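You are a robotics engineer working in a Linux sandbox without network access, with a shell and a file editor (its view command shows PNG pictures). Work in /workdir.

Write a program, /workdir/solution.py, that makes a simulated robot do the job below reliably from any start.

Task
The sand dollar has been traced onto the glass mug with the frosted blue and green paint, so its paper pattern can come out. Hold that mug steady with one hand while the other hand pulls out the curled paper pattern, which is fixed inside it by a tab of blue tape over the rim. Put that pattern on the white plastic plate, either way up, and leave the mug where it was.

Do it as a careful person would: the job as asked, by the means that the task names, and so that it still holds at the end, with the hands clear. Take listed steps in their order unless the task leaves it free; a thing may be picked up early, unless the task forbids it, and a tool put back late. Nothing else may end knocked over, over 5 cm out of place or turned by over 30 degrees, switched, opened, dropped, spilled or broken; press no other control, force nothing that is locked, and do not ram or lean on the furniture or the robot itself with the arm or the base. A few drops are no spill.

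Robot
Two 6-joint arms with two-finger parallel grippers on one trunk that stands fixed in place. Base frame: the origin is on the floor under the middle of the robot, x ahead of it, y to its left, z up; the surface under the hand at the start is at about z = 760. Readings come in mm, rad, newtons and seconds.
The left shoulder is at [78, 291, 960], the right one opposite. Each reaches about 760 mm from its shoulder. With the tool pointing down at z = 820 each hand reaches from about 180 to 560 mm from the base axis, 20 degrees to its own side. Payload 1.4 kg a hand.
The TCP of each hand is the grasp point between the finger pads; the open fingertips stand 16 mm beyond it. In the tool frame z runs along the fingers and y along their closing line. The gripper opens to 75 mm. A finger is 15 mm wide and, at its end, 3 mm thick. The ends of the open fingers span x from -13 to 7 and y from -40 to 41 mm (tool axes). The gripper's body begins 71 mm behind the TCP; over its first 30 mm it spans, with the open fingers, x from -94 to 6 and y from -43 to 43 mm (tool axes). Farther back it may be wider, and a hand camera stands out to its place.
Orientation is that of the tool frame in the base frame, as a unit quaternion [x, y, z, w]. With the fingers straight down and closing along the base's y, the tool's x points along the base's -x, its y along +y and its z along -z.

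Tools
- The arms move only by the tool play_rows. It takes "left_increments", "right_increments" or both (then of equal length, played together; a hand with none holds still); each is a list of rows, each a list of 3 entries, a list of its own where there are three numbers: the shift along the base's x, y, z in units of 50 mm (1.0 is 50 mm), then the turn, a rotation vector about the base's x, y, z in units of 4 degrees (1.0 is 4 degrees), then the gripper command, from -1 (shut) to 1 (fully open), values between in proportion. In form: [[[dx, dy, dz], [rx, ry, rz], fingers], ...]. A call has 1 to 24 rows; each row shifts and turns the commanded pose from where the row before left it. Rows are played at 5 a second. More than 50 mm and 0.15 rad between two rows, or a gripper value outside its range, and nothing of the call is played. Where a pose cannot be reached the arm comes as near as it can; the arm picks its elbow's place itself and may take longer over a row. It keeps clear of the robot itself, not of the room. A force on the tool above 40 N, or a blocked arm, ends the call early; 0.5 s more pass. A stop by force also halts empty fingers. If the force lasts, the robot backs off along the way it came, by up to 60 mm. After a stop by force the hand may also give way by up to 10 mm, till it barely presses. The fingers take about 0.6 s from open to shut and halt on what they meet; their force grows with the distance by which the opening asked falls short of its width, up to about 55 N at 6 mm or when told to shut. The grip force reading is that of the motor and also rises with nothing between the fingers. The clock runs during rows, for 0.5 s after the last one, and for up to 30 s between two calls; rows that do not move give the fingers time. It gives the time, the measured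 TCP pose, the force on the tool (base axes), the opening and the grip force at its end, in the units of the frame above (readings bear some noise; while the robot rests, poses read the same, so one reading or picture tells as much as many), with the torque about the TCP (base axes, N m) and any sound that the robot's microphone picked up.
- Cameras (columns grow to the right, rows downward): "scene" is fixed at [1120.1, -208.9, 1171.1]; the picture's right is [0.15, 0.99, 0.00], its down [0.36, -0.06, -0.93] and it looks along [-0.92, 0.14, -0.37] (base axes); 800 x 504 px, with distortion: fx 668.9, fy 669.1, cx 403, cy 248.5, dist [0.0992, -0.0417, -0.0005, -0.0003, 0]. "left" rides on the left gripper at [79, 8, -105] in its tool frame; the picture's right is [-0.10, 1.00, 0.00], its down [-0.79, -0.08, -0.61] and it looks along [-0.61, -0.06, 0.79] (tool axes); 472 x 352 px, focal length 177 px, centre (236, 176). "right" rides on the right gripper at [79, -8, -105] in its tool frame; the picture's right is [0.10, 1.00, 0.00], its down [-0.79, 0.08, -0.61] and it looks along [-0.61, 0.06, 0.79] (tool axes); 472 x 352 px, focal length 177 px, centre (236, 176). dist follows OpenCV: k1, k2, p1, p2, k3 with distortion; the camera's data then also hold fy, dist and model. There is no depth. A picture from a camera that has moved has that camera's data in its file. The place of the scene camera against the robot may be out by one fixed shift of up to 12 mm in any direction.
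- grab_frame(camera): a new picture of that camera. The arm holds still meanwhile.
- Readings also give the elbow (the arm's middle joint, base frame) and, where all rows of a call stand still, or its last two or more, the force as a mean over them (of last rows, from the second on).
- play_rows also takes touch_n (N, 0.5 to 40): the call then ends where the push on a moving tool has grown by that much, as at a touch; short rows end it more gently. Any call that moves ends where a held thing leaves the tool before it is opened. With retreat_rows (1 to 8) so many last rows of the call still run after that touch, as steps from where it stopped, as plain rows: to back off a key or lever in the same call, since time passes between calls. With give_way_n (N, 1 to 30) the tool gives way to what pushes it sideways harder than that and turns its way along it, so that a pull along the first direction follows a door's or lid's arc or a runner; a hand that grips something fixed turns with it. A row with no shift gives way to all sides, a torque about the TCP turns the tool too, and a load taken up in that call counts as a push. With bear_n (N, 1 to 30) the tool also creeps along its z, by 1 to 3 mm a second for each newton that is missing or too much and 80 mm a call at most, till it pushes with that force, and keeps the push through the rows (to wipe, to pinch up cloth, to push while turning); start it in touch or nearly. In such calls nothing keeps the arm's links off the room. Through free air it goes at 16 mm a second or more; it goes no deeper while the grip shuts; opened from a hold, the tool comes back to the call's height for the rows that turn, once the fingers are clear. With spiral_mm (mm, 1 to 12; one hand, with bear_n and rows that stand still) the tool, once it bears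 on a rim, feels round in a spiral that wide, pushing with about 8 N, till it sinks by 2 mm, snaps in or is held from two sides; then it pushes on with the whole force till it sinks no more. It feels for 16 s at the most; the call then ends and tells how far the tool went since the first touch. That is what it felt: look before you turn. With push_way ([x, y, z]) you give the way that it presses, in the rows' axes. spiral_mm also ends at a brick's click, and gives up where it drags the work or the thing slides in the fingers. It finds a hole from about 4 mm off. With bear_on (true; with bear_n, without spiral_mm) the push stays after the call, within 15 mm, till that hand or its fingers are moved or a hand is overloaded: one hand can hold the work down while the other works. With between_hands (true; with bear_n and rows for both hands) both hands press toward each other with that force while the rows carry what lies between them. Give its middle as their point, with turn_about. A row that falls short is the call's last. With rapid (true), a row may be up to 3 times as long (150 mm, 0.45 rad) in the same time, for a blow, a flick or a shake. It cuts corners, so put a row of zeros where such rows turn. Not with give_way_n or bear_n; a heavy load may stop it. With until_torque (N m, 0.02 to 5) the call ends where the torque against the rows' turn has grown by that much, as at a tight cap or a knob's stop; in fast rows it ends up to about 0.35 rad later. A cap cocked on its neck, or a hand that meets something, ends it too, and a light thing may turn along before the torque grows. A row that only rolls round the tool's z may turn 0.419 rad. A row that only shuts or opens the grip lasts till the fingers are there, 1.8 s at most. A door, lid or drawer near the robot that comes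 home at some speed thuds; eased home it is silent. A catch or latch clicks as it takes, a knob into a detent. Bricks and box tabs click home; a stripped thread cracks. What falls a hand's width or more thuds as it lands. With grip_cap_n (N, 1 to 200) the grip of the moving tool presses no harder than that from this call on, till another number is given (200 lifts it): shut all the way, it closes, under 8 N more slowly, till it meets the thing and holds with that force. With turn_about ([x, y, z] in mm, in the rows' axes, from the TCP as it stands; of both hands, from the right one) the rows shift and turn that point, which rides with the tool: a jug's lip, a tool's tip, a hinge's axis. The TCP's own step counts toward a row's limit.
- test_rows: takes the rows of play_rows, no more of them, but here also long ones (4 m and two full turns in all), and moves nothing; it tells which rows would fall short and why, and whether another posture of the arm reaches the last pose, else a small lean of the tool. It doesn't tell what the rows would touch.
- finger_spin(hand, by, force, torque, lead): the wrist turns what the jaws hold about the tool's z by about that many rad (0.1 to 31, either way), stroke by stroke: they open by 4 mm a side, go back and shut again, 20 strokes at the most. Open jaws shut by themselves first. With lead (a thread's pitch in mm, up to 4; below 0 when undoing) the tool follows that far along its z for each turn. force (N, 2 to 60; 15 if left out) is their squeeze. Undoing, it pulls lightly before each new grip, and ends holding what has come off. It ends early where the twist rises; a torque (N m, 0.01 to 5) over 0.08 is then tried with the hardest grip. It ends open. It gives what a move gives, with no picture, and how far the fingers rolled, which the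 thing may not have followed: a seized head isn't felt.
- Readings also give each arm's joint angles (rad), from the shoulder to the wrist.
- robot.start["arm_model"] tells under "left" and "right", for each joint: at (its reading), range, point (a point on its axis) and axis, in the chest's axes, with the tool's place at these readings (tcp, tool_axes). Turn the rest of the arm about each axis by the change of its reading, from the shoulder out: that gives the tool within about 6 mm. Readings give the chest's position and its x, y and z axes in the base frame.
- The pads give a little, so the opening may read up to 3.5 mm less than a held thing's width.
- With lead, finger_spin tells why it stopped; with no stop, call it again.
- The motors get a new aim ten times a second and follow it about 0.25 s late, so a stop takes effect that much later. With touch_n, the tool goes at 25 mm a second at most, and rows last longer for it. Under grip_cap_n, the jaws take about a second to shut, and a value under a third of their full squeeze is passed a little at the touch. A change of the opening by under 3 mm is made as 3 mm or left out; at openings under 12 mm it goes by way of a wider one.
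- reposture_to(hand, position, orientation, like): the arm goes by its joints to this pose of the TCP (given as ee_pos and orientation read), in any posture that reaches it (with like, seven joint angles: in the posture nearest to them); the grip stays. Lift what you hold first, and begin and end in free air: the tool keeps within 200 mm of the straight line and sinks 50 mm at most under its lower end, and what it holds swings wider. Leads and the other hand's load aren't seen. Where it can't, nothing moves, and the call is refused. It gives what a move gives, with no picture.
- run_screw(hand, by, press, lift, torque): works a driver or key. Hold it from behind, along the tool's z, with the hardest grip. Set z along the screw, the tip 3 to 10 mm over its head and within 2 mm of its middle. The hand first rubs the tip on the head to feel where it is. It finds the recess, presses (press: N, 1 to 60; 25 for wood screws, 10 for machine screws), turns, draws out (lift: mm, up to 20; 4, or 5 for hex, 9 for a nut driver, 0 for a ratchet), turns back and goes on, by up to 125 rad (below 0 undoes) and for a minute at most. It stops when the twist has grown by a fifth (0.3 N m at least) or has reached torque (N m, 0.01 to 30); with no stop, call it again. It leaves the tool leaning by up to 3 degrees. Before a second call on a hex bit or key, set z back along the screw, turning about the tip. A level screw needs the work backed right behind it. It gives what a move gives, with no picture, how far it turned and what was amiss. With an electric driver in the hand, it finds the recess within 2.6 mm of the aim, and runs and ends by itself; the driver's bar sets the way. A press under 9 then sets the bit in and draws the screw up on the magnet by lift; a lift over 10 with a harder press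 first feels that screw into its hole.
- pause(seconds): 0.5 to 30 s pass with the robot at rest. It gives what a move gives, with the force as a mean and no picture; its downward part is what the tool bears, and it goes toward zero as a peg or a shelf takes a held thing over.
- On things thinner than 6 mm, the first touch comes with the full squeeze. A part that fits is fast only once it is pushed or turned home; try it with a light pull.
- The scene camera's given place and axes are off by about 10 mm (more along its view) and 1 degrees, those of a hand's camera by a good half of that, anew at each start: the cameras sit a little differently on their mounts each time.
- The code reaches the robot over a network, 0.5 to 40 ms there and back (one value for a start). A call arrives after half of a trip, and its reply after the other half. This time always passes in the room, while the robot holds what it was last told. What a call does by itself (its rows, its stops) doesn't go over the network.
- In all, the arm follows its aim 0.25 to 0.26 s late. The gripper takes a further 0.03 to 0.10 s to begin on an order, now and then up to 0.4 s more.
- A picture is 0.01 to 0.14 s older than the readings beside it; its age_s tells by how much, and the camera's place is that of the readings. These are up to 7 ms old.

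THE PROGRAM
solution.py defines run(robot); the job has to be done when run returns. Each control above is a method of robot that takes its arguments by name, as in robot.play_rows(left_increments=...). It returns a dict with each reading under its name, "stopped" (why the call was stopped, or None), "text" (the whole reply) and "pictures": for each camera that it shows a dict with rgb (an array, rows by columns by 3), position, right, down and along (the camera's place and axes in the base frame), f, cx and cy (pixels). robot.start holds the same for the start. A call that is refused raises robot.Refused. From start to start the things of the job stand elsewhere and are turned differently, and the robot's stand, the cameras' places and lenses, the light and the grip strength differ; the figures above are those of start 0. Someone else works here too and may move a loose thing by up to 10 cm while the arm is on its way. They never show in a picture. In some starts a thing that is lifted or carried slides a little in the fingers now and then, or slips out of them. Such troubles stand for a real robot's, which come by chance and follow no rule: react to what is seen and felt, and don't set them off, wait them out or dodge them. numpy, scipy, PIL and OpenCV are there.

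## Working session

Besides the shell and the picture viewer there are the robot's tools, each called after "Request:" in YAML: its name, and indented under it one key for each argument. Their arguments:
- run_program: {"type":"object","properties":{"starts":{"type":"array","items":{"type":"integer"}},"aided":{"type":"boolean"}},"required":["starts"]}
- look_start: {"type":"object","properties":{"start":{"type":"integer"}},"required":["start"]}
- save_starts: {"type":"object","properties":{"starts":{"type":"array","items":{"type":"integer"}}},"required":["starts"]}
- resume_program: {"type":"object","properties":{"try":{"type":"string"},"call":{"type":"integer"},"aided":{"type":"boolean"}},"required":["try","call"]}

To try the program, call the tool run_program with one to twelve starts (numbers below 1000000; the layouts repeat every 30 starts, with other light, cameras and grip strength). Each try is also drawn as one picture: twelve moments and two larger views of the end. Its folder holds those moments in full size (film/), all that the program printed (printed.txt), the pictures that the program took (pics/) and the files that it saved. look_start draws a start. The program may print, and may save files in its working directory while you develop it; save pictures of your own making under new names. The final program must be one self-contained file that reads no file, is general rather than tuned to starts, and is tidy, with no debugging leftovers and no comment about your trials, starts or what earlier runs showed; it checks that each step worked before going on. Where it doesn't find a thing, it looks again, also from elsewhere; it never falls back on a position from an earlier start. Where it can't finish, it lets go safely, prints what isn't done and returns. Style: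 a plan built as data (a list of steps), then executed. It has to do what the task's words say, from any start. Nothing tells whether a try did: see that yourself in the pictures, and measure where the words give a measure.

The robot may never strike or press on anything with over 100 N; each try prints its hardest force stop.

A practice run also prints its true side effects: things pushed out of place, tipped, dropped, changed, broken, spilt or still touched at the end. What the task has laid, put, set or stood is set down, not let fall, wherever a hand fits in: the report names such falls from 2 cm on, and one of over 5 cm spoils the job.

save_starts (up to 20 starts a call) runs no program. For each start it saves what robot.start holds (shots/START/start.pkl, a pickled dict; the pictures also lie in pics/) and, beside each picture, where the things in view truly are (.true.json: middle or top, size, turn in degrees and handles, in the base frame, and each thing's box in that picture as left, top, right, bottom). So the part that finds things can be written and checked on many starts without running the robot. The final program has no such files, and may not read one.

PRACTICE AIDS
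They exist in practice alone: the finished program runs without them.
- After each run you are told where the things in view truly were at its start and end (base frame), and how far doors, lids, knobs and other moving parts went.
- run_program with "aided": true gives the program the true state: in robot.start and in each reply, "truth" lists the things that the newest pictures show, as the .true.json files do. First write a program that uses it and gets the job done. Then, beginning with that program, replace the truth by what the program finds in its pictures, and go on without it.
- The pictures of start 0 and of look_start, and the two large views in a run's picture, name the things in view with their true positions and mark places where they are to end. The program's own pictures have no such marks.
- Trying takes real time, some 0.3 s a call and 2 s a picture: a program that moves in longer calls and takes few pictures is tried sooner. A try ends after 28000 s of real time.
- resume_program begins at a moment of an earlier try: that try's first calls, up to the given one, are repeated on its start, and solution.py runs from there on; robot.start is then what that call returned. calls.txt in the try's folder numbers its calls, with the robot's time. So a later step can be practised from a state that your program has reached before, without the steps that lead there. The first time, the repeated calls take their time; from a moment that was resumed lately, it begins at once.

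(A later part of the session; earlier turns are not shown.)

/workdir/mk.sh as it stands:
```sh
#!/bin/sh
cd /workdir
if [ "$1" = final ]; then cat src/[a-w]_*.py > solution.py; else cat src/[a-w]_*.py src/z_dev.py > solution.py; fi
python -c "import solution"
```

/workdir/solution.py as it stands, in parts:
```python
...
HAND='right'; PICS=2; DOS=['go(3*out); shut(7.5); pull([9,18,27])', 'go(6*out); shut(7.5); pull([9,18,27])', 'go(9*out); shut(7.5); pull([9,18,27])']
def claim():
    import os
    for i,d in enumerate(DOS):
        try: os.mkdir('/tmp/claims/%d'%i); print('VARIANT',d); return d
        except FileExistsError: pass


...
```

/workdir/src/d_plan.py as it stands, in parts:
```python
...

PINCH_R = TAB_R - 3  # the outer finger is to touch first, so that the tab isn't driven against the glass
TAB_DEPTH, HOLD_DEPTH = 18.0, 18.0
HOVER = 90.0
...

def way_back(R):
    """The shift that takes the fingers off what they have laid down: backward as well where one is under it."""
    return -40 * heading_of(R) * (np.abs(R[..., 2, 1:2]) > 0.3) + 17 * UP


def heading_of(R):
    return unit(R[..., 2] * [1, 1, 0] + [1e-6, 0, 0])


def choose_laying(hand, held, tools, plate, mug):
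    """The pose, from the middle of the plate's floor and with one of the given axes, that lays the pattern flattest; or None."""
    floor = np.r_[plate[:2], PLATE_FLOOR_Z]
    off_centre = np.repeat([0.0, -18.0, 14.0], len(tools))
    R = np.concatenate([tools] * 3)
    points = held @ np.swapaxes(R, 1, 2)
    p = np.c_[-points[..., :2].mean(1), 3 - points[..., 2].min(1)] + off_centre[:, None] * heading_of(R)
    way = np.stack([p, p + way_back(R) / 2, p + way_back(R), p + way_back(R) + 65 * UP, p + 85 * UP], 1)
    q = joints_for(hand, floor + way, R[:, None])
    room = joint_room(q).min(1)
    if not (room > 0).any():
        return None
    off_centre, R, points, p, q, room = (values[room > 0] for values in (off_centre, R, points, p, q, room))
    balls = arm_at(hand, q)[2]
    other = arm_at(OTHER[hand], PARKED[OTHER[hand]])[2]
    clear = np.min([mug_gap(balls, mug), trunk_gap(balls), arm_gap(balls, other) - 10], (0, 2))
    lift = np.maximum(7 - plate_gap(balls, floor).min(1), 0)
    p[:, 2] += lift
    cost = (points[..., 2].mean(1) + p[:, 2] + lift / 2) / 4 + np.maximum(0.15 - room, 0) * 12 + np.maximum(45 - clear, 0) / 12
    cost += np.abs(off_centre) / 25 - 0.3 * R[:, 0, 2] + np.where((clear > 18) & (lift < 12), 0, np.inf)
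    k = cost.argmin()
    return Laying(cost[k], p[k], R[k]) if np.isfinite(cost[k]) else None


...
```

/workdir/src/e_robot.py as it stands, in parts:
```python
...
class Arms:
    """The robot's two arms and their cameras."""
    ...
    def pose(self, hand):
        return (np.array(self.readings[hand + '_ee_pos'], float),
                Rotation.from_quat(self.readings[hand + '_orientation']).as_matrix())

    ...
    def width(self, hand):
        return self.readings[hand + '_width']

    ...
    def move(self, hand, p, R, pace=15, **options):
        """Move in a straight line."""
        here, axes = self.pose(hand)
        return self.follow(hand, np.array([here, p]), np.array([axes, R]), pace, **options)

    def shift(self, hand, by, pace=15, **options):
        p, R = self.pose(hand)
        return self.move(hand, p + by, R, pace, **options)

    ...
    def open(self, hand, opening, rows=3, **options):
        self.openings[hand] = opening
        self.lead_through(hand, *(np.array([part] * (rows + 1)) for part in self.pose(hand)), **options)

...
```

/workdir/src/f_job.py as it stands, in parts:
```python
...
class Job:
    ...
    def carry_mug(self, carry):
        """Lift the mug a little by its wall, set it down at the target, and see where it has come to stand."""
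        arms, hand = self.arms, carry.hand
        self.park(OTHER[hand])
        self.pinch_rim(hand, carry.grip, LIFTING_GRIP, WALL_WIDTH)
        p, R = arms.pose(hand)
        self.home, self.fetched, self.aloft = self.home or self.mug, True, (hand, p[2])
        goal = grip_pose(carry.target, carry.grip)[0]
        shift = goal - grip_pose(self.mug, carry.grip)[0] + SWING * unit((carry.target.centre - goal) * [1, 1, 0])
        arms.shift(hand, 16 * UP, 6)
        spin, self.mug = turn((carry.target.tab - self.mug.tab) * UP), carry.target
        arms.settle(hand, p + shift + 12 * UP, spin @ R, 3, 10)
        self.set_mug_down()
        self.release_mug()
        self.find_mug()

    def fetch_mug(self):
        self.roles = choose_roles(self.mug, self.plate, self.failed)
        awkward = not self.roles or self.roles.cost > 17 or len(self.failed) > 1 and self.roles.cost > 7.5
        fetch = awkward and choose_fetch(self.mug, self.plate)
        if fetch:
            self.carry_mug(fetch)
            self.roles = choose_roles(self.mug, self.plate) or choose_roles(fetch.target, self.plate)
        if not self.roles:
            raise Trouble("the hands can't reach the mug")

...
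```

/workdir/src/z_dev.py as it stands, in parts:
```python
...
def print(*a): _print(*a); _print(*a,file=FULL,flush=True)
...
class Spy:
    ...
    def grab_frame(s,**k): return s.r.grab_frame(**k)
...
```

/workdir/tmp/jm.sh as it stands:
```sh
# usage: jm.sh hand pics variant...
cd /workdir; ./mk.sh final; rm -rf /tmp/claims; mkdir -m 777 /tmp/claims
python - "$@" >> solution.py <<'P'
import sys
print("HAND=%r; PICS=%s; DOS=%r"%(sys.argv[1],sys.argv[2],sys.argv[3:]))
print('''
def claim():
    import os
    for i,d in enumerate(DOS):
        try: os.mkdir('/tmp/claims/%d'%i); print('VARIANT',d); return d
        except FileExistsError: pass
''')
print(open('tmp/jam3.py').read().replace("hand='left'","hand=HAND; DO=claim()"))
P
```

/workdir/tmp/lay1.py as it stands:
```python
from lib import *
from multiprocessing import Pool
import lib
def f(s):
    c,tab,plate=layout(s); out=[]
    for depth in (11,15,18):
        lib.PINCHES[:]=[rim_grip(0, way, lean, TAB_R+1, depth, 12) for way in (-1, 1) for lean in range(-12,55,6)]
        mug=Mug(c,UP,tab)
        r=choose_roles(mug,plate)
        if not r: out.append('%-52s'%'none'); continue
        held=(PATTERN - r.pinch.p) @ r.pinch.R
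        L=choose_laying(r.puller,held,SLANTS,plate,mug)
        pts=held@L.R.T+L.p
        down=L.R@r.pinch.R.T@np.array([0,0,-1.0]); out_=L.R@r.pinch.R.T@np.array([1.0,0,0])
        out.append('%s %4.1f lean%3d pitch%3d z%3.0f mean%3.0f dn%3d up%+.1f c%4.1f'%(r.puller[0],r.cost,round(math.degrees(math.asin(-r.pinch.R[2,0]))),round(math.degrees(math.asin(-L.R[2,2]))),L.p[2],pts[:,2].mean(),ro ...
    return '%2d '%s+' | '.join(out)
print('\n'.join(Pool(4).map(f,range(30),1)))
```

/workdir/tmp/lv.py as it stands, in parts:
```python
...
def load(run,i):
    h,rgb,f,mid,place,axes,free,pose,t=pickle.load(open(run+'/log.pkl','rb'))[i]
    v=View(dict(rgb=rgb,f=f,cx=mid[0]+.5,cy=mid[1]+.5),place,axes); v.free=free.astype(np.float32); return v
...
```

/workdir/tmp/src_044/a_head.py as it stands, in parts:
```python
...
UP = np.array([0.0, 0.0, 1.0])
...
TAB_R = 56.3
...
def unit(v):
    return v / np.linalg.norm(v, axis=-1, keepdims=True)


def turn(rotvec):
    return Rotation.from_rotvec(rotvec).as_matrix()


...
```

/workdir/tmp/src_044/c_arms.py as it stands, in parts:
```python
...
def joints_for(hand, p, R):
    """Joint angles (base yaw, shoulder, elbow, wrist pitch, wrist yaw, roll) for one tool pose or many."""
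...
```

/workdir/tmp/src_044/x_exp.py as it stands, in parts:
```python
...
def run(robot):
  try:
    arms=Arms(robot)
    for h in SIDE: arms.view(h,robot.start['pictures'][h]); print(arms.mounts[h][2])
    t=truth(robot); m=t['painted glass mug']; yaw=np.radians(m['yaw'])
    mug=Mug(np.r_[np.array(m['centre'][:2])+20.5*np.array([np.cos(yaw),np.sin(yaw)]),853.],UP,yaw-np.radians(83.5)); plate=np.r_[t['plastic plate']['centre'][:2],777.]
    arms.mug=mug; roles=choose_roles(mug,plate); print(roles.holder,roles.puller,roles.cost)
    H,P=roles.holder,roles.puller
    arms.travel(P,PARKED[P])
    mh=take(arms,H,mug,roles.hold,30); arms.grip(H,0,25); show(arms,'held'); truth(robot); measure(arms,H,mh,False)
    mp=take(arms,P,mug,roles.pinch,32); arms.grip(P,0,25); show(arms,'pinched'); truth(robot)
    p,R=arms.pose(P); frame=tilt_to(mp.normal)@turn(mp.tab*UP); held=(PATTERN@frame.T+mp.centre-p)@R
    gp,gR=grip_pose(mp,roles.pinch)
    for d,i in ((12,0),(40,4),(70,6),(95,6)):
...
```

```bash
cd /workdir && awk '$2>82 && $2<100' runs/055_start7060/calls.txt; cat tmp/jam3.py
```

```text
42 82.7 s play_rows
43 82.7 s grab_frame
44 86.0 s play_rows
45 86.0 s grab_frame
46 86.9 s play_rows
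47 87.6 s play_rows
48 88.4 s play_rows
49 89.5 s play_rows
50 90.2 s play_rows
51 92.0 s play_rows
52 93.4 s play_rows
53 94.7 s play_rows
54 96.4 s play_rows
55 98.2 s play_rows

np.set_printoptions(precision=1,suppress=True,linewidth=190)
def run(robot):
    arms=Arms(robot); hand='left'; o=OTHER[hand]
    arms.openings={hand:32.0 if arms.width(hand)>20 else 0.0,o:0.0}
    h0=arms.pose(o)[0]; p0=arms.pose(hand)[0]; rows=[]
    def show(n):
        r=arms.readings
        print(n,'puller',arms.pose(hand)[0]-p0,r[hand+'_force'],'w',r[hand+'_width'],r[hand+'_grip_force'],'holder',arms.pose(o)[0]-h0,r[o+'_width'],'pop' if 'pop' in r['text'] else '',r['stopped'] or '')
        if PICS==2:
            t={x['name']:x for x in robot.grab_frame(camera=o)['truth']}
            a,b=t.get('taped pattern'),t.get('painted glass mug')

            if a and b: d=np.subtract(a['centre'],b['centre']); print('      pattern-mug out %.1f tan %.1f up %.1f yaw %.1f'%(d@out,d@tang,d[2],a['yaw']-b['yaw']),a.get('size'),b['centre'])
        elif PICS:
            rows.append([robot.grab_frame(camera=c)['pictures'][c]['rgb'] for c in ('left','right','scene')])
    def shut(cap): arms.shut(hand,cap); show('shut')
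    def pull(steps,rot=np.zeros(3)):
        p,R=arms.pose(hand)
        for s in steps: arms.move(hand,p+s*UP,turn(rot)@R,8); show('pull')
    out=unit(arms.pose(hand)[1][:,1]*[1,1,0]); out*=np.sign(out@(p0-h0)); tang=np.cross(UP,out)
    def to(w): arms.open(hand,w); show('to %s'%w)
    def go(d):
        p,R=arms.pose(hand); arms.settle(hand,p+d,R,1.5); arms.ease(hand); show('go')
    try: exec(DO,{**globals(),**locals()})
    except Trouble as t: print(t)
    if PICS: import pickle; pickle.dump(rows,open('rows.pkl','wb'))
```

```bash
cd /workdir && cat > tmp/rel.py <<'EOF'

np.set_printoptions(precision=1,suppress=True,linewidth=190)
def run(robot):
    DO=claim(); arms=Arms(robot); hand=HAND
    p0,R0=arms.pose(hand); hd=heading_of(R0); side=np.cross(UP,hd); rows=[]
    def show(n):
        r=robot.grab_frame(camera='scene'); t={x['name']:x for x in r['truth']}; a=t.get('taped pattern'); b=t.get('plastic plate')
        rows.append(robot.grab_frame(camera=hand)['pictures'][hand]['rgb'])
        d=np.subtract(a['centre'],b['centre']) if a else np.zeros(3)
        print(n,'hand',(arms.pose(hand)[0]-p0)@np.c_[hd,side,UP],'w',arms.width(hand),'pattern',d@np.c_[hd,side,UP],a and a.get('size'),[l for l in arms.readings['text'].split('\n') if 'heard' in l])
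    def op(n=2,by=8):
        for _ in range(n): arms.open(hand,arms.width(hand)+by)
        show('open')
    def back(*ways):
        p,R=arms.pose(hand)
        for b,u,t in ways: arms.move(hand,p-b*hd+u*UP,turn(t*side)@R,8); show('back')
        arms.shift(hand,65*UP); show('up')
    arms.openings[hand]=0.0; show('start')
    exec(DO,{**globals(),**locals()})
    import pickle; pickle.dump(rows,open('rows.pkl','wb'))
EOF
sed 's#tmp/jam3.py#tmp/rel.py#' tmp/jm.sh > tmp/rl.sh; chmod +x tmp/rl.sh
tmp/rl.sh left 0 "op();back((12,11,0),(40,23,0))" "op();back((12,11,.2),(40,23,.2))" "op();back((0,8,.3),(12,11,.3),(40,23,.3))"
```

```text
(no output)
```

Request:
resume_program:
  try: "055_start7060"
  call: 50
  aided: true

```text
start 7060: the program ran to its end; ended at 99 s after 17 calls; force stops 0; side effects: none; picture: runs/061_start7060/film.png
truly, at the start (base frame, mm): painted glass mug middle [452.0, 266.0, 807.0], turned 48.0 degrees; taped pattern middle [506.0, 265.0, 822.0], turned 48.0 degrees; plastic plate middle [476.0, -61.0, 769.0], turned -162.0 degrees
truly, at the end (base frame, mm): painted glass mug middle [460.0, 273.0, 807.0], turned 56.0 degrees; taped pattern middle [446.0, -62.0, 774.0], turned -45.0 degrees; plastic plate middle [478.0, -61.0, 769.0], turned -162.0 degrees; blue-stained cup middle [813.0, -127.0, 820.0], turned -90.0 degrees; soft-grip round brush middle [799.0, 2.0, 764.0], turned 22.0 degrees; mixing cup middle [670.0, -385.0, 780.0], turned -90.0 degrees; stirring stick middle [620.0, -500.0, 761.0], turned -84.0 degrees; paper towel middle [812.0, -17.0, 761.0], its own corners [[681.0, 11.0, 761.0], [737.0, -128.0, 761.0], [943.0, -45.0, 761.0], [888.0, 93.0, 761.0]], 100% lying open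; soft-grip flat brush middle [800.0, 15.0, 765.0], turned 18.0 degrees
VARIANT op();back((12,11,0),(40,23,0))
start hand [0. 0. 0.] w 8.4 pattern [-6.4 11.  21. ] [56.0, 41.0, 77.0] []
open hand [ 0.8  2.  -1.1] w 24.5 pattern [-8.8  9.6 18. ] [56.0, 41.0, 77.0] []
back hand [-11.8   5.7  -2.5] w 24.5 pattern [-14.9  10.2  15. ] [56.0, 41.0, 77.0] []
back hand [-39.7   3.4  18.5] w 24.5 pattern [-31.2   7.3   5. ] [56.0, 41.0, 77.0] []
up hand [-39.7   3.8  81.7] w 24.5 pattern [-31.2   7.3   5. ] [56.0, 41.0, 77.0] []
```

Request:
resume_program:
  try: "055_start7060"
  call: 50
  aided: true

```text
start 7060: the program ran to its end; ended at 99 s after 17 calls; force stops 0; side effects: none; picture: runs/062_start7060/film.png
truly, at the start (base frame, mm): painted glass mug middle [452.0, 266.0, 807.0], turned 48.0 degrees; taped pattern middle [506.0, 265.0, 822.0], turned 48.0 degrees; plastic plate middle [476.0, -61.0, 769.0], turned -162.0 degrees
truly, at the end (base frame, mm): painted glass mug middle [460.0, 273.0, 807.0], turned 56.0 degrees; taped pattern middle [438.0, -68.0, 774.0], turned -8.0 degrees; plastic plate middle [478.0, -61.0, 769.0], turned -162.0 degrees; blue-stained cup middle [813.0, -127.0, 820.0], turned -90.0 degrees; mixing cup middle [670.0, -385.0, 780.0], turned -90.0 degrees; soft-grip round brush middle [799.0, 2.0, 764.0], turned 22.0 degrees; stirring stick middle [620.0, -500.0, 761.0], turned -84.0 degrees; paper towel middle [812.0, -17.0, 761.0], its own corners [[681.0, 11.0, 761.0], [737.0, -128.0, 761.0], [943.0, -45.0, 761.0], [888.0, 93.0, 761.0]], 100% lying open; soft-grip flat brush middle [800.0, 15.0, 765.0], turned 18.0 degrees
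VARIANT op();back((12,11,.2),(40,23,.2))
start hand [0. 0. 0.] w 8.4 pattern [-6.4 11.  21. ] [56.0, 41.0, 77.0] []
open hand [ 0.6  1.9 -1.7] w 24.5 pattern [-8.8  9.6 18. ] [56.0, 41.0, 77.0] []
back hand [-11.9   5.7  -2.6] w 24.5 pattern [-20.9  10.7  16. ] [56.0, 41.0, 77.0] []
back hand [-39.    0.   20.2] w 24.5 pattern [-50.3   9.2  22. ] [56.0, 41.0, 77.0] []
up hand [-39.1   1.6  82.5] w 24.5 pattern [-40.5   3.5   5. ] [56.0, 41.0, 77.0] []
```

Request:
resume_program:
  try: "055_start7060"
  call: 50
  aided: true

```text
start 7060: the program ran to its end; ended at 102 s after 20 calls; force stops 0; side effects: none; picture: runs/063_start7060/film.png
truly, at the start (base frame, mm): painted glass mug middle [452.0, 266.0, 807.0], turned 48.0 degrees; taped pattern middle [506.0, 265.0, 822.0], turned 48.0 degrees; plastic plate middle [476.0, -61.0, 769.0], turned -162.0 degrees
truly, at the end (base frame, mm): painted glass mug middle [460.0, 273.0, 807.0], turned 56.0 degrees; taped pattern middle [455.0, -56.0, 774.0], turned -44.0 degrees; plastic plate middle [478.0, -61.0, 769.0], turned -162.0 degrees; blue-stained cup middle [813.0, -127.0, 820.0], turned -90.0 degrees; stirring stick middle [620.0, -500.0, 761.0], turned -84.0 degrees; soft-grip round brush middle [799.0, 2.0, 764.0], turned 22.0 degrees; mixing cup middle [670.0, -385.0, 780.0], turned -90.0 degrees; paper towel middle [812.0, -17.0, 761.0], its own corners [[681.0, 11.0, 761.0], [737.0, -128.0, 761.0], [943.0, -45.0, 761.0], [888.0, 93.0, 761.0]], 100% lying open; soft-grip flat brush middle [800.0, 15.0, 765.0], turned 18.0 degrees
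VARIANT op();back((0,8,.3),(12,11,.3),(40,23,.3))
start hand [0. 0. 0.] w 8.4 pattern [-6.4 11.  21. ] [56.0, 41.0, 77.0] []
open hand [ 0.7  1.9 -1.4] w 24.5 pattern [-8.8  9.6 18. ] [56.0, 41.0, 77.0] []
back hand [0.6 1.9 2.3] w 24.5 pattern [-9.9  5.7 17. ] [56.0, 41.0, 77.0] []
back hand [-12.7   6.3  -3.6] w 24.5 pattern [-15.9   6.3  12. ] [56.0, 41.0, 77.0] []
back hand [-39.1   3.9  21.5] w 24.5 pattern [-20.9  10.7   5. ] [56.0, 41.0, 77.0] []
up hand [-39.9   5.6  85.3] w 24.5 pattern [-20.9  10.7   5. ] [56.0, 41.0, 77.0] []
```

```bash
cd /workdir && python - <<'EOF'
import pickle,cv2,numpy as np,glob
rows=[]
for r in ('061','062','063'):
    ims=pickle.load(open(f'runs/{r}_start7060/rows.pkl','rb'))[:5]
    rows.append(np.hstack([cv2.resize(im[60:260,150:330,::-1],None,fx=2,fy=2,interpolation=cv2.INTER_CUBIC) for im in ims]))
cv2.imwrite('z.png',np.clip(np.vstack(rows)*1.3,0,255).astype(np.uint8))
EOF
```

```text
(no output)
```

View /workdir/z.png

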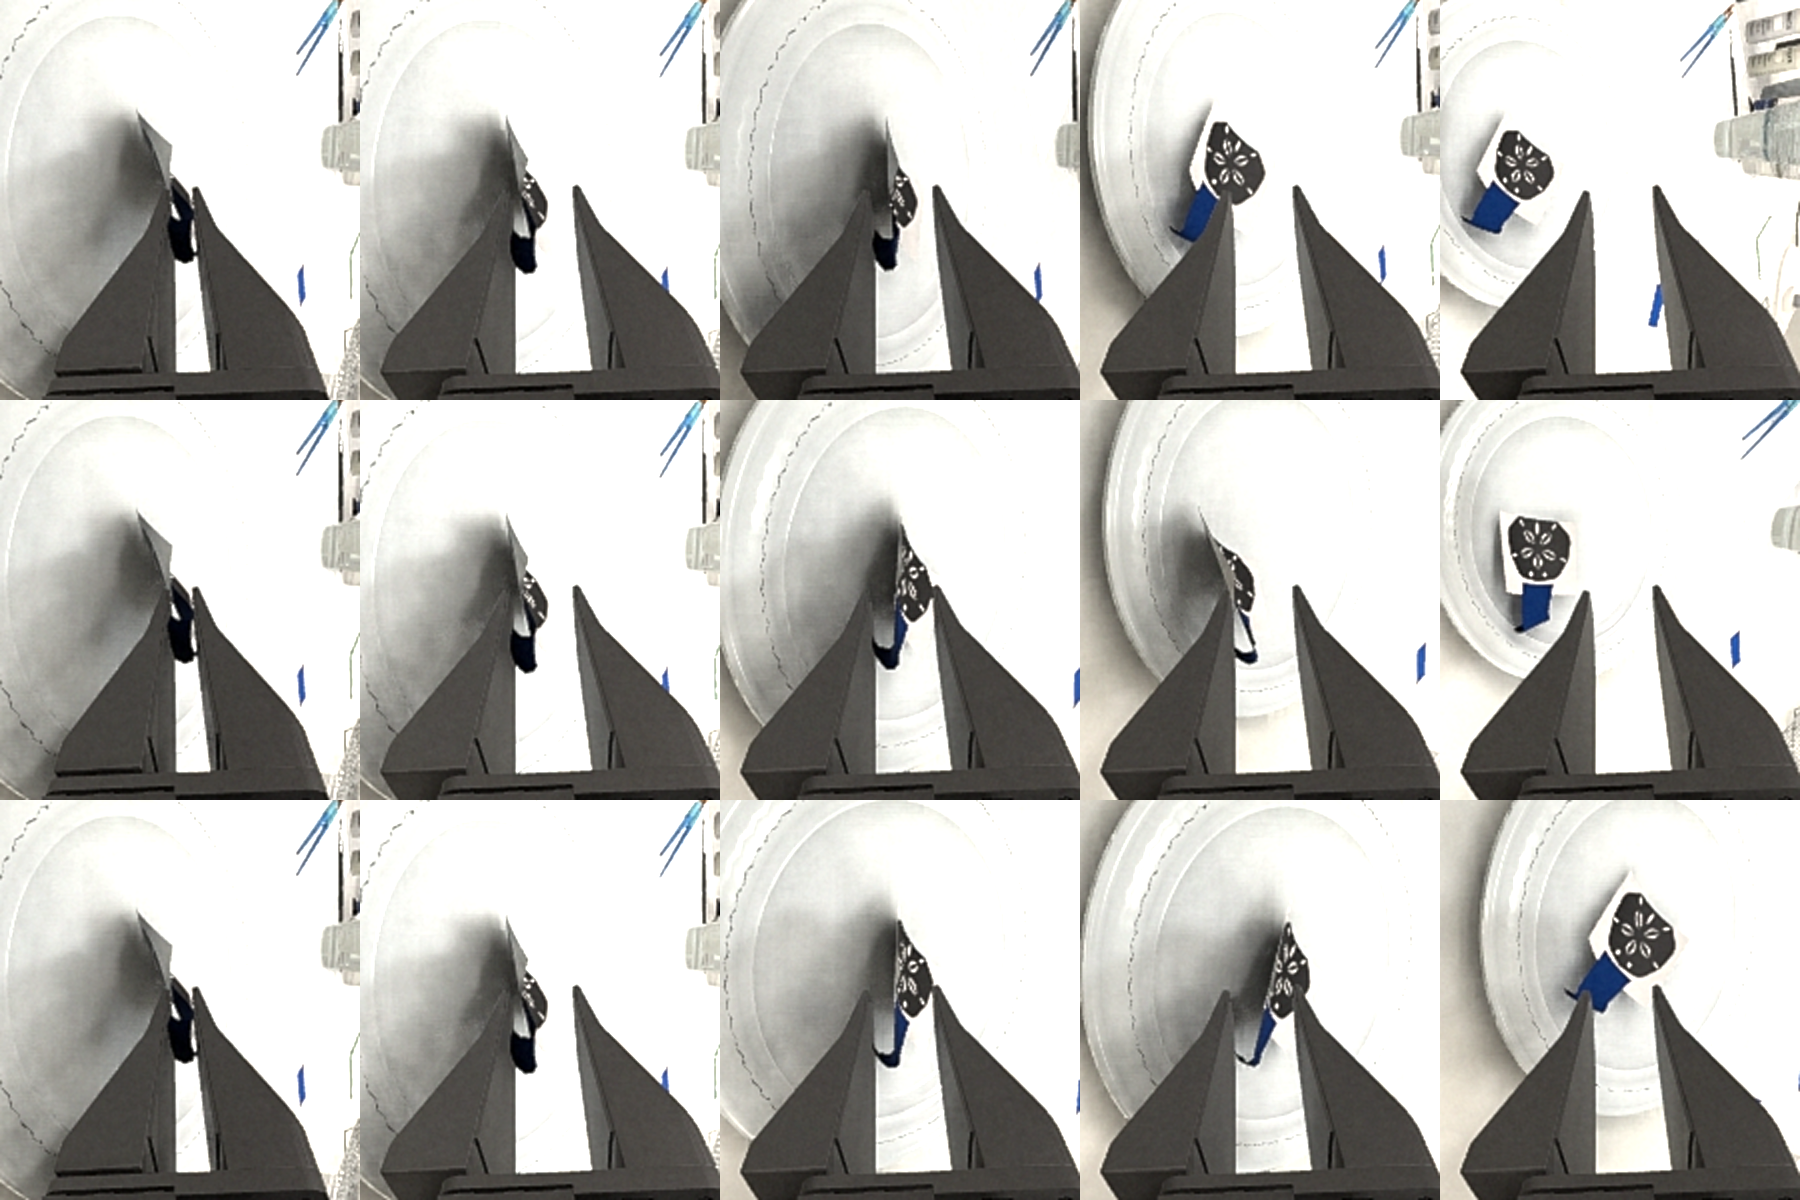

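```bash
cd /workdir && tmp/rl.sh left 0 "op();back((0,10,0),(28,10,0),(45,23,0))" "op();back((0,10,0),(28,10,.25),(45,23,.25))" "op();back((0,10,0),(12,16,0),(40,28,0))" "op();back((0,10,0),(12,16,0.3),(40,28,0.3))"
```

```text
(no output)
```

Request:
resume_program:
  try: "055_start7060"
  call: 50
  aided: true

```text
start 7060: the program ran to its end; ended at 100 s after 20 calls; force stops 0; side effects: none; picture: runs/064_start7060/film.png
truly, at the start (base frame, mm): painted glass mug middle [452.0, 266.0, 807.0], turned 48.0 degrees; taped pattern middle [506.0, 265.0, 822.0], turned 48.0 degrees; plastic plate middle [476.0, -61.0, 769.0], turned -162.0 degrees
truly, at the end (base frame, mm): painted glass mug middle [460.0, 273.0, 807.0], turned 56.0 degrees; taped pattern middle [444.0, -66.0, 774.0], turned -37.0 degrees; plastic plate middle [478.0, -61.0, 769.0], turned -162.0 degrees; blue-stained cup middle [813.0, -127.0, 820.0], turned -90.0 degrees; stirring stick middle [620.0, -500.0, 761.0], turned -84.0 degrees; mixing cup middle [670.0, -385.0, 780.0], turned -90.0 degrees; soft-grip round brush middle [799.0, 2.0, 764.0], turned 22.0 degrees; paper towel middle [812.0, -17.0, 761.0], its own corners [[681.0, 11.0, 761.0], [737.0, -128.0, 761.0], [943.0, -45.0, 761.0], [888.0, 93.0, 761.0]], 100% lying open; soft-grip flat brush middle [800.0, 15.0, 765.0], turned 18.0 degrees
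VARIANT op();back((0,10,0),(28,10,0),(45,23,0))
start hand [0. 0. 0.] w 8.4 pattern [-6.4 11.  21. ] [56.0, 41.0, 77.0] []
open hand [ 0.7  2.  -1.6] w 24.5 pattern [-8.8  9.6 18. ] [56.0, 41.0, 77.0] []
back hand [-0.7  4.8 -3.3] w 24.5 pattern [-10.8  10.1  17. ] [56.0, 41.0, 77.0] []
back hand [-26.7   1.5   7. ] w 24.5 pattern [-27.1   3.1  16. ] [56.0, 41.0, 77.0] []
back hand [-44.7   2.3  20.6] w 24.5 pattern [-34.1   3.9   5. ] [56.0, 41.0, 77.0] []
up hand [-45.4   3.9  85.6] w 24.5 pattern [-34.1   3.9   5. ] [56.0, 41.0, 77.0] []
```

Request:
resume_program:
  try: "055_start7060"
  call: 50
  aided: true

```text
start 7060: the program ran to its end; ended at 102 s after 20 calls; force stops 0; side effects: none; picture: runs/065_start7060/film.png
truly, at the start (base frame, mm): painted glass mug middle [452.0, 266.0, 807.0], turned 48.0 degrees; taped pattern middle [506.0, 265.0, 822.0], turned 48.0 degrees; plastic plate middle [476.0, -61.0, 769.0], turned -162.0 degrees
truly, at the end (base frame, mm): painted glass mug middle [460.0, 273.0, 807.0], turned 56.0 degrees; taped pattern middle [452.0, -60.0, 774.0], turned -42.0 degrees; plastic plate middle [478.0, -61.0, 769.0], turned -162.0 degrees; blue-stained cup middle [813.0, -127.0, 820.0], turned -90.0 degrees; stirring stick middle [620.0, -500.0, 761.0], turned -84.0 degrees; mixing cup middle [670.0, -385.0, 780.0], turned -90.0 degrees; soft-grip round brush middle [799.0, 2.0, 764.0], turned 22.0 degrees; paper towel middle [812.0, -17.0, 761.0], its own corners [[681.0, 11.0, 761.0], [737.0, -128.0, 761.0], [943.0, -45.0, 761.0], [888.0, 93.0, 761.0]], 100% lying open; soft-grip flat brush middle [800.0, 15.0, 765.0], turned 18.0 degrees
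VARIANT op();back((0,10,0),(28,10,.25),(45,23,.25))
start hand [0. 0. 0.] w 8.4 pattern [-6.4 11.  21. ] [56.0, 41.0, 77.0] []
open hand [ 0.7  1.9 -1.4] w 24.5 pattern [-8.8  9.6 18. ] [56.0, 41.0, 77.0] []
back hand [-0.4  3.4 -2. ] w 24.5 pattern [-9.8  9.8 17. ] [56.0, 41.0, 77.0] []
back hand [-26.2   4.4   5.6] w 24.5 pattern [-24.2   6.4   5. ] [56.0, 41.0, 77.0] []
back hand [-44.7   2.   20.8] w 24.5 pattern [-24.9   7.6   5. ] [56.0, 41.0, 77.0] []
up hand [-44.2   3.6  85.8] w 24.5 pattern [-24.9   7.6   5. ] [56.0, 41.0, 77.0] []
```

Request:
resume_program:
  try: "055_start7060"
  call: 50
  aided: true

```text
start 7060: the program ran to its end; ended at 100 s after 20 calls; force stops 0; side effects: none; picture: runs/066_start7060/film.png
truly, at the start (base frame, mm): painted glass mug middle [452.0, 266.0, 807.0], turned 48.0 degrees; taped pattern middle [506.0, 265.0, 822.0], turned 48.0 degrees; plastic plate middle [476.0, -61.0, 769.0], turned -162.0 degrees
truly, at the end (base frame, mm): painted glass mug middle [460.0, 273.0, 807.0], turned 56.0 degrees; taped pattern middle [444.0, -65.0, 774.0], turned -40.0 degrees; plastic plate middle [478.0, -61.0, 769.0], turned -162.0 degrees; blue-stained cup middle [813.0, -127.0, 820.0], turned -90.0 degrees; soft-grip round brush middle [799.0, 2.0, 764.0], turned 22.0 degrees; mixing cup middle [670.0, -385.0, 780.0], turned -90.0 degrees; stirring stick middle [620.0, -500.0, 761.0], turned -84.0 degrees; paper towel middle [812.0, -17.0, 761.0], its own corners [[681.0, 11.0, 761.0], [737.0, -128.0, 761.0], [943.0, -45.0, 761.0], [888.0, 93.0, 761.0]], 100% lying open; soft-grip flat brush middle [800.0, 15.0, 765.0], turned 18.0 degrees
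VARIANT op();back((0,10,0),(12,16,0),(40,28,0))
start hand [0. 0. 0.] w 8.4 pattern [-6.4 11.  21. ] [56.0, 41.0, 77.0] []
open hand [ 0.7  2.  -1.6] w 24.5 pattern [-8.8  9.6 18. ] [56.0, 41.0, 77.0] []
back hand [-0.7  4.8 -3.3] w 24.5 pattern [-10.8  10.1  17. ] [56.0, 41.0, 77.0] []
back hand [-11.3   2.4  11.4] w 24.5 pattern [-17.6   7.8  20. ] [56.0, 41.0, 77.0] []
back hand [-39.    1.5  27.6] w 24.5 pattern [-33.9   4.9   5. ] [56.0, 41.0, 77.0] []
up hand [-39.1   2.4  91.9] w 24.5 pattern [-33.9   4.9   5. ] [56.0, 41.0, 77.0] []
```

Request:
resume_program:
  try: "055_start7060"
  call: 50
  aided: true

```text
start 7060: the program ran to its end; ended at 102 s after 20 calls; force stops 0; side effects: none; picture: runs/067_start7060/film.png
truly, at the start (base frame, mm): painted glass mug middle [452.0, 266.0, 807.0], turned 48.0 degrees; taped pattern middle [506.0, 265.0, 822.0], turned 48.0 degrees; plastic plate middle [476.0, -61.0, 769.0], turned -162.0 degrees
truly, at the end (base frame, mm): painted glass mug middle [460.0, 273.0, 807.0], turned 56.0 degrees; taped pattern middle [450.0, -60.0, 774.0], turned -33.0 degrees; plastic plate middle [478.0, -61.0, 769.0], turned -162.0 degrees; blue-stained cup middle [813.0, -127.0, 820.0], turned -90.0 degrees; stirring stick middle [620.0, -500.0, 761.0], turned -84.0 degrees; soft-grip round brush middle [799.0, 2.0, 764.0], turned 22.0 degrees; mixing cup middle [670.0, -385.0, 780.0], turned -90.0 degrees; paper towel middle [812.0, -17.0, 761.0], its own corners [[681.0, 11.0, 761.0], [737.0, -128.0, 761.0], [943.0, -45.0, 761.0], [888.0, 93.0, 761.0]], 100% lying open; soft-grip flat brush middle [800.0, 15.0, 765.0], turned 18.0 degrees
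VARIANT op();back((0,10,0),(12,16,0.3),(40,28,0.3))
start hand [0. 0. 0.] w 8.4 pattern [-6.4 11.  21. ] [56.0, 41.0, 77.0] []
open hand [ 0.7  1.9 -1.4] w 24.5 pattern [-8.8  9.6 18. ] [56.0, 41.0, 77.0] []
back hand [-0.4  3.4 -2.3] w 24.5 pattern [-9.8  9.8 17. ] [56.0, 41.0, 77.0] []
back hand [-10.9   1.9  17.3] w 24.5 pattern [-22.7   4.   20. ] [56.0, 41.0, 77.0] []
back hand [-40.1   3.4  21.1] w 24.5 pattern [-26.8   8.2   5. ] [56.0, 41.0, 77.0] []
up hand [-40.9   6.3  84. ] w 24.5 pattern [-25.8   7.9   5. ] [56.0, 41.0, 77.0] []
```

```bash
cd /workdir && python - <<'EOF'
import re
p='src/d_plan.py'; s=open(p).read()
s=s.replace('''PINCH_R = TAB_R - 3  # the outer finger is to touch first, so that the tab isn't driven against the glass
TAB_DEPTH, HOLD_DEPTH = 18.0, 18.0''','''PINCH_R = TAB_R + 1  # the inner finger is to touch first: it keeps the tab from dropping onto the rim as the tape lets go
TAB_DEPTH, HOLD_DEPTH = 14.0, 18.0''')
s=s.replace('''def way_back(R):
    """The shift that takes the fingers off what they have laid down: backward as well where one is under it."""
    return -40 * heading_of(R) * (np.abs(R[..., 2, 1:2]) > 0.3) + 17 * UP


def heading_of(R):
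    return unit(R[..., 2] * [1, 1, 0] + [1e-6, 0, 0])
''','''def heading_of(R):
    return unit(R[..., 2] * [1, 1, 0] + [1e-6, 0, 0])


def way_back(R):
    """The shifts and the axes that take the fingers off what they have laid down; a finger under it backs and tips away."""
    ahead = heading_of(R) * (np.abs(R[..., 2, 1:2]) > 0.3)
    return [rise * UP - back * ahead for back, rise in ((26, 5), (42, 17), (42, 82))], turn(0.25 * np.cross(UP, ahead)) @ R
''')
s=s.replace('''    way = np.stack([p, p + way_back(R) / 2, p + way_back(R), p + way_back(R) + 65 * UP, p + 85 * UP], 1)
    q = joints_for(hand, floor + way, R[:, None])
''','''    shifts, steeper = way_back(R)
    poses = [(p + 85 * UP, R), (p, R)] + [(p + shift, steeper) for shift in shifts]
    q = np.stack([joints_for(hand, floor + place, axes) for place, axes in poses], 1)
''')
open(p,'w').write(s)
p='src/f_job.py'; s=open(p).read()
s=s.replace('''        p, R = arms.pose(hand)
        for share in (0.3, 1):
            arms.move(hand, p + share * way_back(R) + 6 * UP, R, 8)
        arms.shift(hand, 65 * UP)
''','''        p, R = arms.pose(hand)
        shifts, steeper = way_back(R)
        for shift, pace in zip(shifts, (8, 8, 15)):
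            arms.move(hand, p + shift + 6 * UP, steeper, pace)
''')
open(p,'w').write(s)
EOF
sed -i 's/for depth in (11,15,18)/for depth in (13,14,15)/' tmp/lay1.py; python tmp/lay1.py
```

```text
 0 l  6.3 lean  6 pitch 33 z 49 mean 21 dn 31 up+0.8 c 5.4 | l  6.4 lean  6 pitch 33 z 48 mean 21 dn 31 up+0.8 c 5.3 | l  6.4 lean  6 pitch 33 z 48 mean 21 dn 31 up+0.8 c 5.3
 1 r  8.7 lean 42 pitch 46 z 41 mean 21 dn 24 up-0.7 c 5.2 | r  8.7 lean 42 pitch 46 z 40 mean 21 dn 24 up-0.7 c 5.2 | r  8.7 lean 42 pitch 46 z 40 mean 21 dn 24 up-0.7 c 5.2
 2 r  7.8 lean 36 pitch 39 z 36 mean 20 dn 23 up-0.8 c 5.3 | r  7.8 lean 36 pitch 46 z 43 mean 22 dn 28 up-0.7 c 5.3 | r  7.8 lean 36 pitch 46 z 42 mean 22 dn 28 up-0.7 c 5.3
 3 l 14.5 lean 54 pitch 39 z 32 mean 18 dn 22 up-0.8 c 5.0 | l 14.7 lean 54 pitch 46 z 38 mean 21 dn 25 up-0.7 c 5.1 | l 14.8 lean 54 pitch 46 z 37 mean 21 dn 25 up-0.7 c 5.1
 4 r  6.6 lean 48 pitch 46 z 39 mean 21 dn 20 up-0.7 c 5.0 | r  6.7 lean 48 pitch 46 z 41 mean 22 dn 29 up-0.7 c 5.2 | r  6.7 lean 48 pitch 46 z 40 mean 22 dn 29 up-0.7 c 5.2
 5 l  6.4 lean 12 pitch 39 z 58 mean 25 dn 38 up+0.8 c 6.0 | l  6.5 lean  6 pitch 33 z 38 mean 26 dn 34 up-0.8 c 6.2 | l  6.5 lean  6 pitch 33 z 37 mean 26 dn 34 up-0.8 c 6.2
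 6 r  6.2 lean 48 pitch 46 z 39 mean 21 dn 20 up-0.7 c 5.2 | r  6.4 lean 48 pitch 46 z 41 mean 22 dn 29 up-0.7 c 5.3 | r  6.4 lean 48 pitch 46 z 40 mean 22 dn 29 up-0.7 c 5.3
 7 l  7.3 lean 18 pitch 28 z 37 mean 26 dn 31 up-0.9 c 6.7 | l  7.5 lean 18 pitch 28 z 37 mean 27 dn 31 up-0.9 c 6.8 | l  7.6 lean 18 pitch 28 z 35 mean 26 dn 31 up-0.9 c 6.9
 8 r  6.7 lean 48 pitch 33 z 39 mean 17 dn 21 up+0.8 c 4.0 | l  6.7 lean 24 pitch 39 z 40 mean 22 dn 30 up-0.8 c 5.3 | r  6.9 lean 48 pitch 33 z 38 mean 17 dn 21 up+0.8 c 4.0
 9 l  7.8 lean 30 pitch 33 z 46 mean 19 dn 28 up+0.8 c 4.7 | l  7.7 lean 30 pitch 33 z 46 mean 19 dn 28 up+0.8 c 4.7 | l  7.6 lean 30 pitch 33 z 45 mean 19 dn 28 up+0.8 c 4.7
10 l 10.7 lean 18 pitch 39 z 42 mean 23 dn 32 up-0.8 c 5.5 | l 10.8 lean 18 pitch 39 z 41 mean 23 dn 32 up-0.8 c 5.5 | l 11.0 lean 12 pitch 39 z 42 mean 24 dn 35 up-0.8 c 5.8
11 l  6.8 lean 18 pitch 33 z 45 mean 20 dn 27 up+0.8 c 5.2 | l  6.8 lean 18 pitch 33 z 45 mean 20 dn 27 up+0.8 c 5.1 | l  6.8 lean 18 pitch 33 z 44 mean 20 dn 27 up+0.8 c 5.1
12 none                                                 | none                                                 | none                                                
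13 l 10.8 lean 54 pitch 39 z 32 mean 18 dn 22 up-0.8 c 5.0 | l 11.1 lean 48 pitch 46 z 41 mean 22 dn 29 up-0.7 c 5.3 | l 11.1 lean 48 pitch 46 z 40 mean 22 dn 29 up-0.7 c 5.3
14 r  6.0 lean -6 pitch 28 z 41 mean 19 dn 26 up+0.9 c 5.5 | r  5.9 lean -6 pitch 28 z 41 mean 19 dn 26 up+0.9 c 5.5 | r  5.9 lean -6 pitch 28 z 40 mean 19 dn 26 up+0.9 c 5.4
15 r  6.3 lean 42 pitch 28 z 39 mean 16 dn 20 up+0.9 c 3.8 | r  6.4 lean 42 pitch 28 z 38 mean 16 dn 20 up+0.9 c 3.8 | r  6.5 lean 42 pitch 28 z 38 mean 16 dn 20 up+0.9 c 3.8
16 l  6.9 lean  0 pitch 54 z 67 mean 29 dn 54 up+0.6 c 7.1 | l  7.0 lean  0 pitch 54 z 67 mean 29 dn 54 up+0.6 c 7.1 | l  7.1 lean  0 pitch 46 z 61 mean 27 dn 46 up+0.7 c 7.1
17 none                                                 | none                                                 | none                                                
18 r  6.5 lean  6 pitch 28 z 49 mean 22 dn 29 up+0.9 c 5.4 | r  6.5 lean  6 pitch 28 z 48 mean 22 dn 29 up+0.9 c 5.4 | r  6.6 lean  6 pitch 28 z 48 mean 22 dn 29 up+0.9 c 5.4
19 l  6.4 lean 24 pitch 33 z 43 mean 19 dn 24 up+0.8 c 4.6 | l  6.5 lean 24 pitch 33 z 42 mean 19 dn 24 up+0.8 c 4.6 | l  6.5 lean 24 pitch 33 z 42 mean 19 dn 24 up+0.8 c 4.6
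20 none                                                 | none                                                 | none                                                
21 l  6.3 lean 18 pitch 33 z 45 mean 20 dn 27 up+0.8 c 4.9 | l  6.3 lean 18 pitch 33 z 45 mean 20 dn 27 up+0.8 c 4.9 | l  6.4 lean 18 pitch 33 z 44 mean 20 dn 27 up+0.8 c 4.9
22 r  6.6 lean-12 pitch 28 z 39 mean 17 dn 24 up+0.9 c 4.2 | r  6.5 lean 36 pitch 28 z 42 mean 18 dn 22 up+0.9 c 4.2 | r  6.5 lean 36 pitch 28 z 41 mean 18 dn 22 up+0.9 c 4.2
23 l  7.2 lean 12 pitch 46 z 60 mean 28 dn 42 up+0.7 c 6.8 | l  7.3 lean 12 pitch 46 z 59 mean 28 dn 42 up+0.7 c 6.8 | l  7.3 lean 12 pitch 46 z 60 mean 26 dn 45 up+0.7 c 6.8
24 l  6.8 lean  6 pitch 33 z 39 mean 26 dn 34 up-0.8 c 6.4 | l  6.9 lean  6 pitch 33 z 38 mean 26 dn 34 up-0.8 c 6.4 | l  6.8 lean  0 pitch 33 z 36 mean 25 dn 33 up-0.8 c 6.3
25 l 16.3 lean 54 pitch 39 z 32 mean 18 dn 22 up-0.8 c 5.0 | l 16.6 lean 54 pitch 46 z 38 mean 21 dn 25 up-0.7 c 5.1 | l 16.6 lean 54 pitch 46 z 37 mean 21 dn 25 up-0.7 c 5.1
26 l  6.1 lean  0 pitch 28 z 47 mean 21 dn 28 up+0.9 c 5.0 | l  6.1 lean  0 pitch 28 z 47 mean 21 dn 28 up+0.9 c 5.0 | l  6.5 lean -6 pitch 28 z 50 mean 22 dn 29 up+0.9 c 5.5
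27 l  8.4 lean  0 pitch 33 z 51 mean 21 dn 33 up+0.8 c 5.1 | l  8.5 lean  0 pitch 33 z 50 mean 21 dn 33 up+0.8 c 5.1 | l  8.6 lean  0 pitch 28 z 47 mean 21 dn 28 up+0.9 c 5.1
28 r  5.7 lean 42 pitch 28 z 39 mean 16 dn 20 up+0.9 c 3.8 | r  6.1 lean 30 pitch 33 z 46 mean 19 dn 28 up+0.8 c 4.5 | r  6.1 lean 30 pitch 33 z 45 mean 19 dn 28 up+0.8 c 4.5
29 l  6.2 lean 12 pitch 33 z 47 mean 20 dn 29 up+0.8 c 5.3 | l  6.1 lean 12 pitch 33 z 47 mean 20 dn 29 up+0.8 c 5.3 | l  6.1 lean 12 pitch 33 z 46 mean 20 dn 29 up+0.8 c 5.2
```

```bash
cd /workdir && sed -i 's/self.roles.cost > 17 or/self.roles.cost > 19 or/' src/f_job.py && grep -n -B6 -A3 "fit_plate" runs/055_start7075/full.txt | cut -c1-190; python - <<'EOF'
import pickle
L=pickle.load(open('runs/055_start7075/log.pkl','rb'))
print([(i,l[0][0],round(l[-1])) for i,l in enumerate(L)])
EOF
```

```text
115-t198 lay the pattern on the plate
116-           route [ 0 80  0  0] 3 [ 43.8  57.8 155.8 299.2] [225.6 295.5 268.2 122.7] 0.3s
117-           t202 joints left 3 at [ 300.   464.6 1048.6] miss [-0.7 -0.1  3.7]
118-           route [ 0 80  0  0] 3 [226.5  50.8 148.8 183.6] [504.5 267.4 104.9  81.9] 0.1s
119-           t209 joints right 3 at [ 390.2 -226.3  906.3] miss [-0.2  0.4 -1.2]
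120-           t212 move right [ 442.8 -233.9  840.6] miss [ 0.3 -0.2 -1.1] [ 0.2  0.4 -0. ] q [-18  42 239 -43  72  85] [-4.4, 0.3, 1.8]
121:       fit_plate [-31.   19.9  13.2] [-4.6  3.4] sup 0.10 h 101
122-Couldn't lay the pattern on the plate: the plate isn't to be seen where it stood.
123-t212 raise the hands
124-           t214 move right [ 443.1 -234.1  888. ] miss [ 0.7  0.  -1.8] [ 0.1  0.1 -0. ] q [-18  26 234 -22  72  85] [0.0, 0.3, -2.1]
--
135-           t235 joints left 2 at [447.4 161.3 967.6] miss [ 2.7 -3.1  3.9]
136-    t235 mug left (array([454.3, 160.8]), 184, False)
137-t235 lay the pattern on the plate
138-           t240 joints left 2 at [ 299.3  462.9 1043.5] miss [-1.4 -1.8 -1.4]
139-           t243 joints right 2 at [ 382.  -241.   908.6] miss [ 0.3 -0.3  1.1]
140-           t247 move right [ 441.7 -233.3  838.2] miss [-1.2  1.  -0.9] [0.5 0.2 0.1] q [-18  43 240 -44  72  85] [-2.7, -0.7, 1.7]
141:       fit_plate [-26.5   5.8  -9.2] [-21.4   4.1] sup 0.14 h 142
142-Couldn't lay the pattern on the plate: the plate isn't to be seen where it stood.
143-t247 raise the hands
144-           t248 move right [ 440.5 -232.3  888. ] miss [ 0.2  0.1 -1.3] [-0.3  0.1 -0.2] q [-18  25 236 -22  71  85] [0.4, 0.0, -3.7]
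--
155-           t269 joints left 2 at [446.5 165.2 962.4] miss [ 1.6  0.5 -1.3]
156-    t269 mug left (array([454.5, 161.2]), 184, False)
157-t269 lay the pattern on the plate
158-           t273 joints left 2 at [ 299.5  464.7 1045.7] miss [-1.2  0.   0.8]
159-           t277 joints right 2 at [ 383.5 -240.3  909.4] miss [-0.  -0.7  1.9]
160-           t280 move right [ 441.7 -233.2  838. ] miss [0.8 0.2 2.1] [ 0.  -0.6 -0.1] q [-18  42 240 -45  72  85] [-3.5, 0.4, 3.0]
161:       fit_plate [-1.9  8.  -1.8] [-3.7  4.3] sup 0.44 h 118
162-           t281 move right [ 442.8 -233.6  832.7] miss [-1.4 -0.7 -1.1] [ 0.   0.1 -0.1] q [-18  45 240 -47  72  85] [-2.3, 0.2, 1.5]
163-           t282 move right [ 443.1 -234.1  825.3] miss [ 0.3 -0.1 -0.8] [-0.   0.1  0.1] q [-18  48 239 -49  72  84] [-3.2, 0.8, 1.3]
164-           t283 move right [ 443.4 -234.7  818. ] miss [-0.3 -1.  -1.6] [-0.2 -0.1 -0.1] q [-19  51 240 -53  72  84] [1.1, 0.9, 2.2]
[(0, 'l', 0), (1, 'r', 0), (2, 'l', 0), (3, 'r', 0), (4, 'r', 6), (5, 'l', 6), (6, 'r', 6), (7, 'l', 15), (8, 'l', 38), (9, 'l', 42), (10, 'l', 47), (11, 'l', 52), (12, 'l', 66), (13, 'l', 70), (14, 'l', 77), (15, 'l', 80), (16, 'l', 84), (17, 'l', 88), (18, 'r', 96), (19, 'r', 100), (20, 'r', 104), (21, 'r', 110), (22, 'r', 128), (23, 'r', 130), (24, 'l', 136), (25, 'l', 139), (26, 'l', 147), (27, 'l', 151), (28, 'l', 154), (29, 'l', 158), (30, 'r', 167), (31, 'r', 173), (32, 'r', 176), (33, 'r', 181), (34, 'r', 209), (35, 'r', 212), (36, 'l', 222), (37, 'l', 228), (38, 'l', 232), (39, 'l', 235), (40, 'r', 243), (41, 'r', 247), (42, 'l', 256), (43, 'l', 262), (44, 'l', 266), (45, 'l', 269), (46, 'r', 277), (47, 'r', 280), (48, 'r', 295), (49, 'l', 298), (50, 'l', 301), (51, 'l', 308), (52, 'l', 311), (53, 'l', 314), (54, 'l', 319),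 (55, 'l', 335), (56, 'l', 338)]
```

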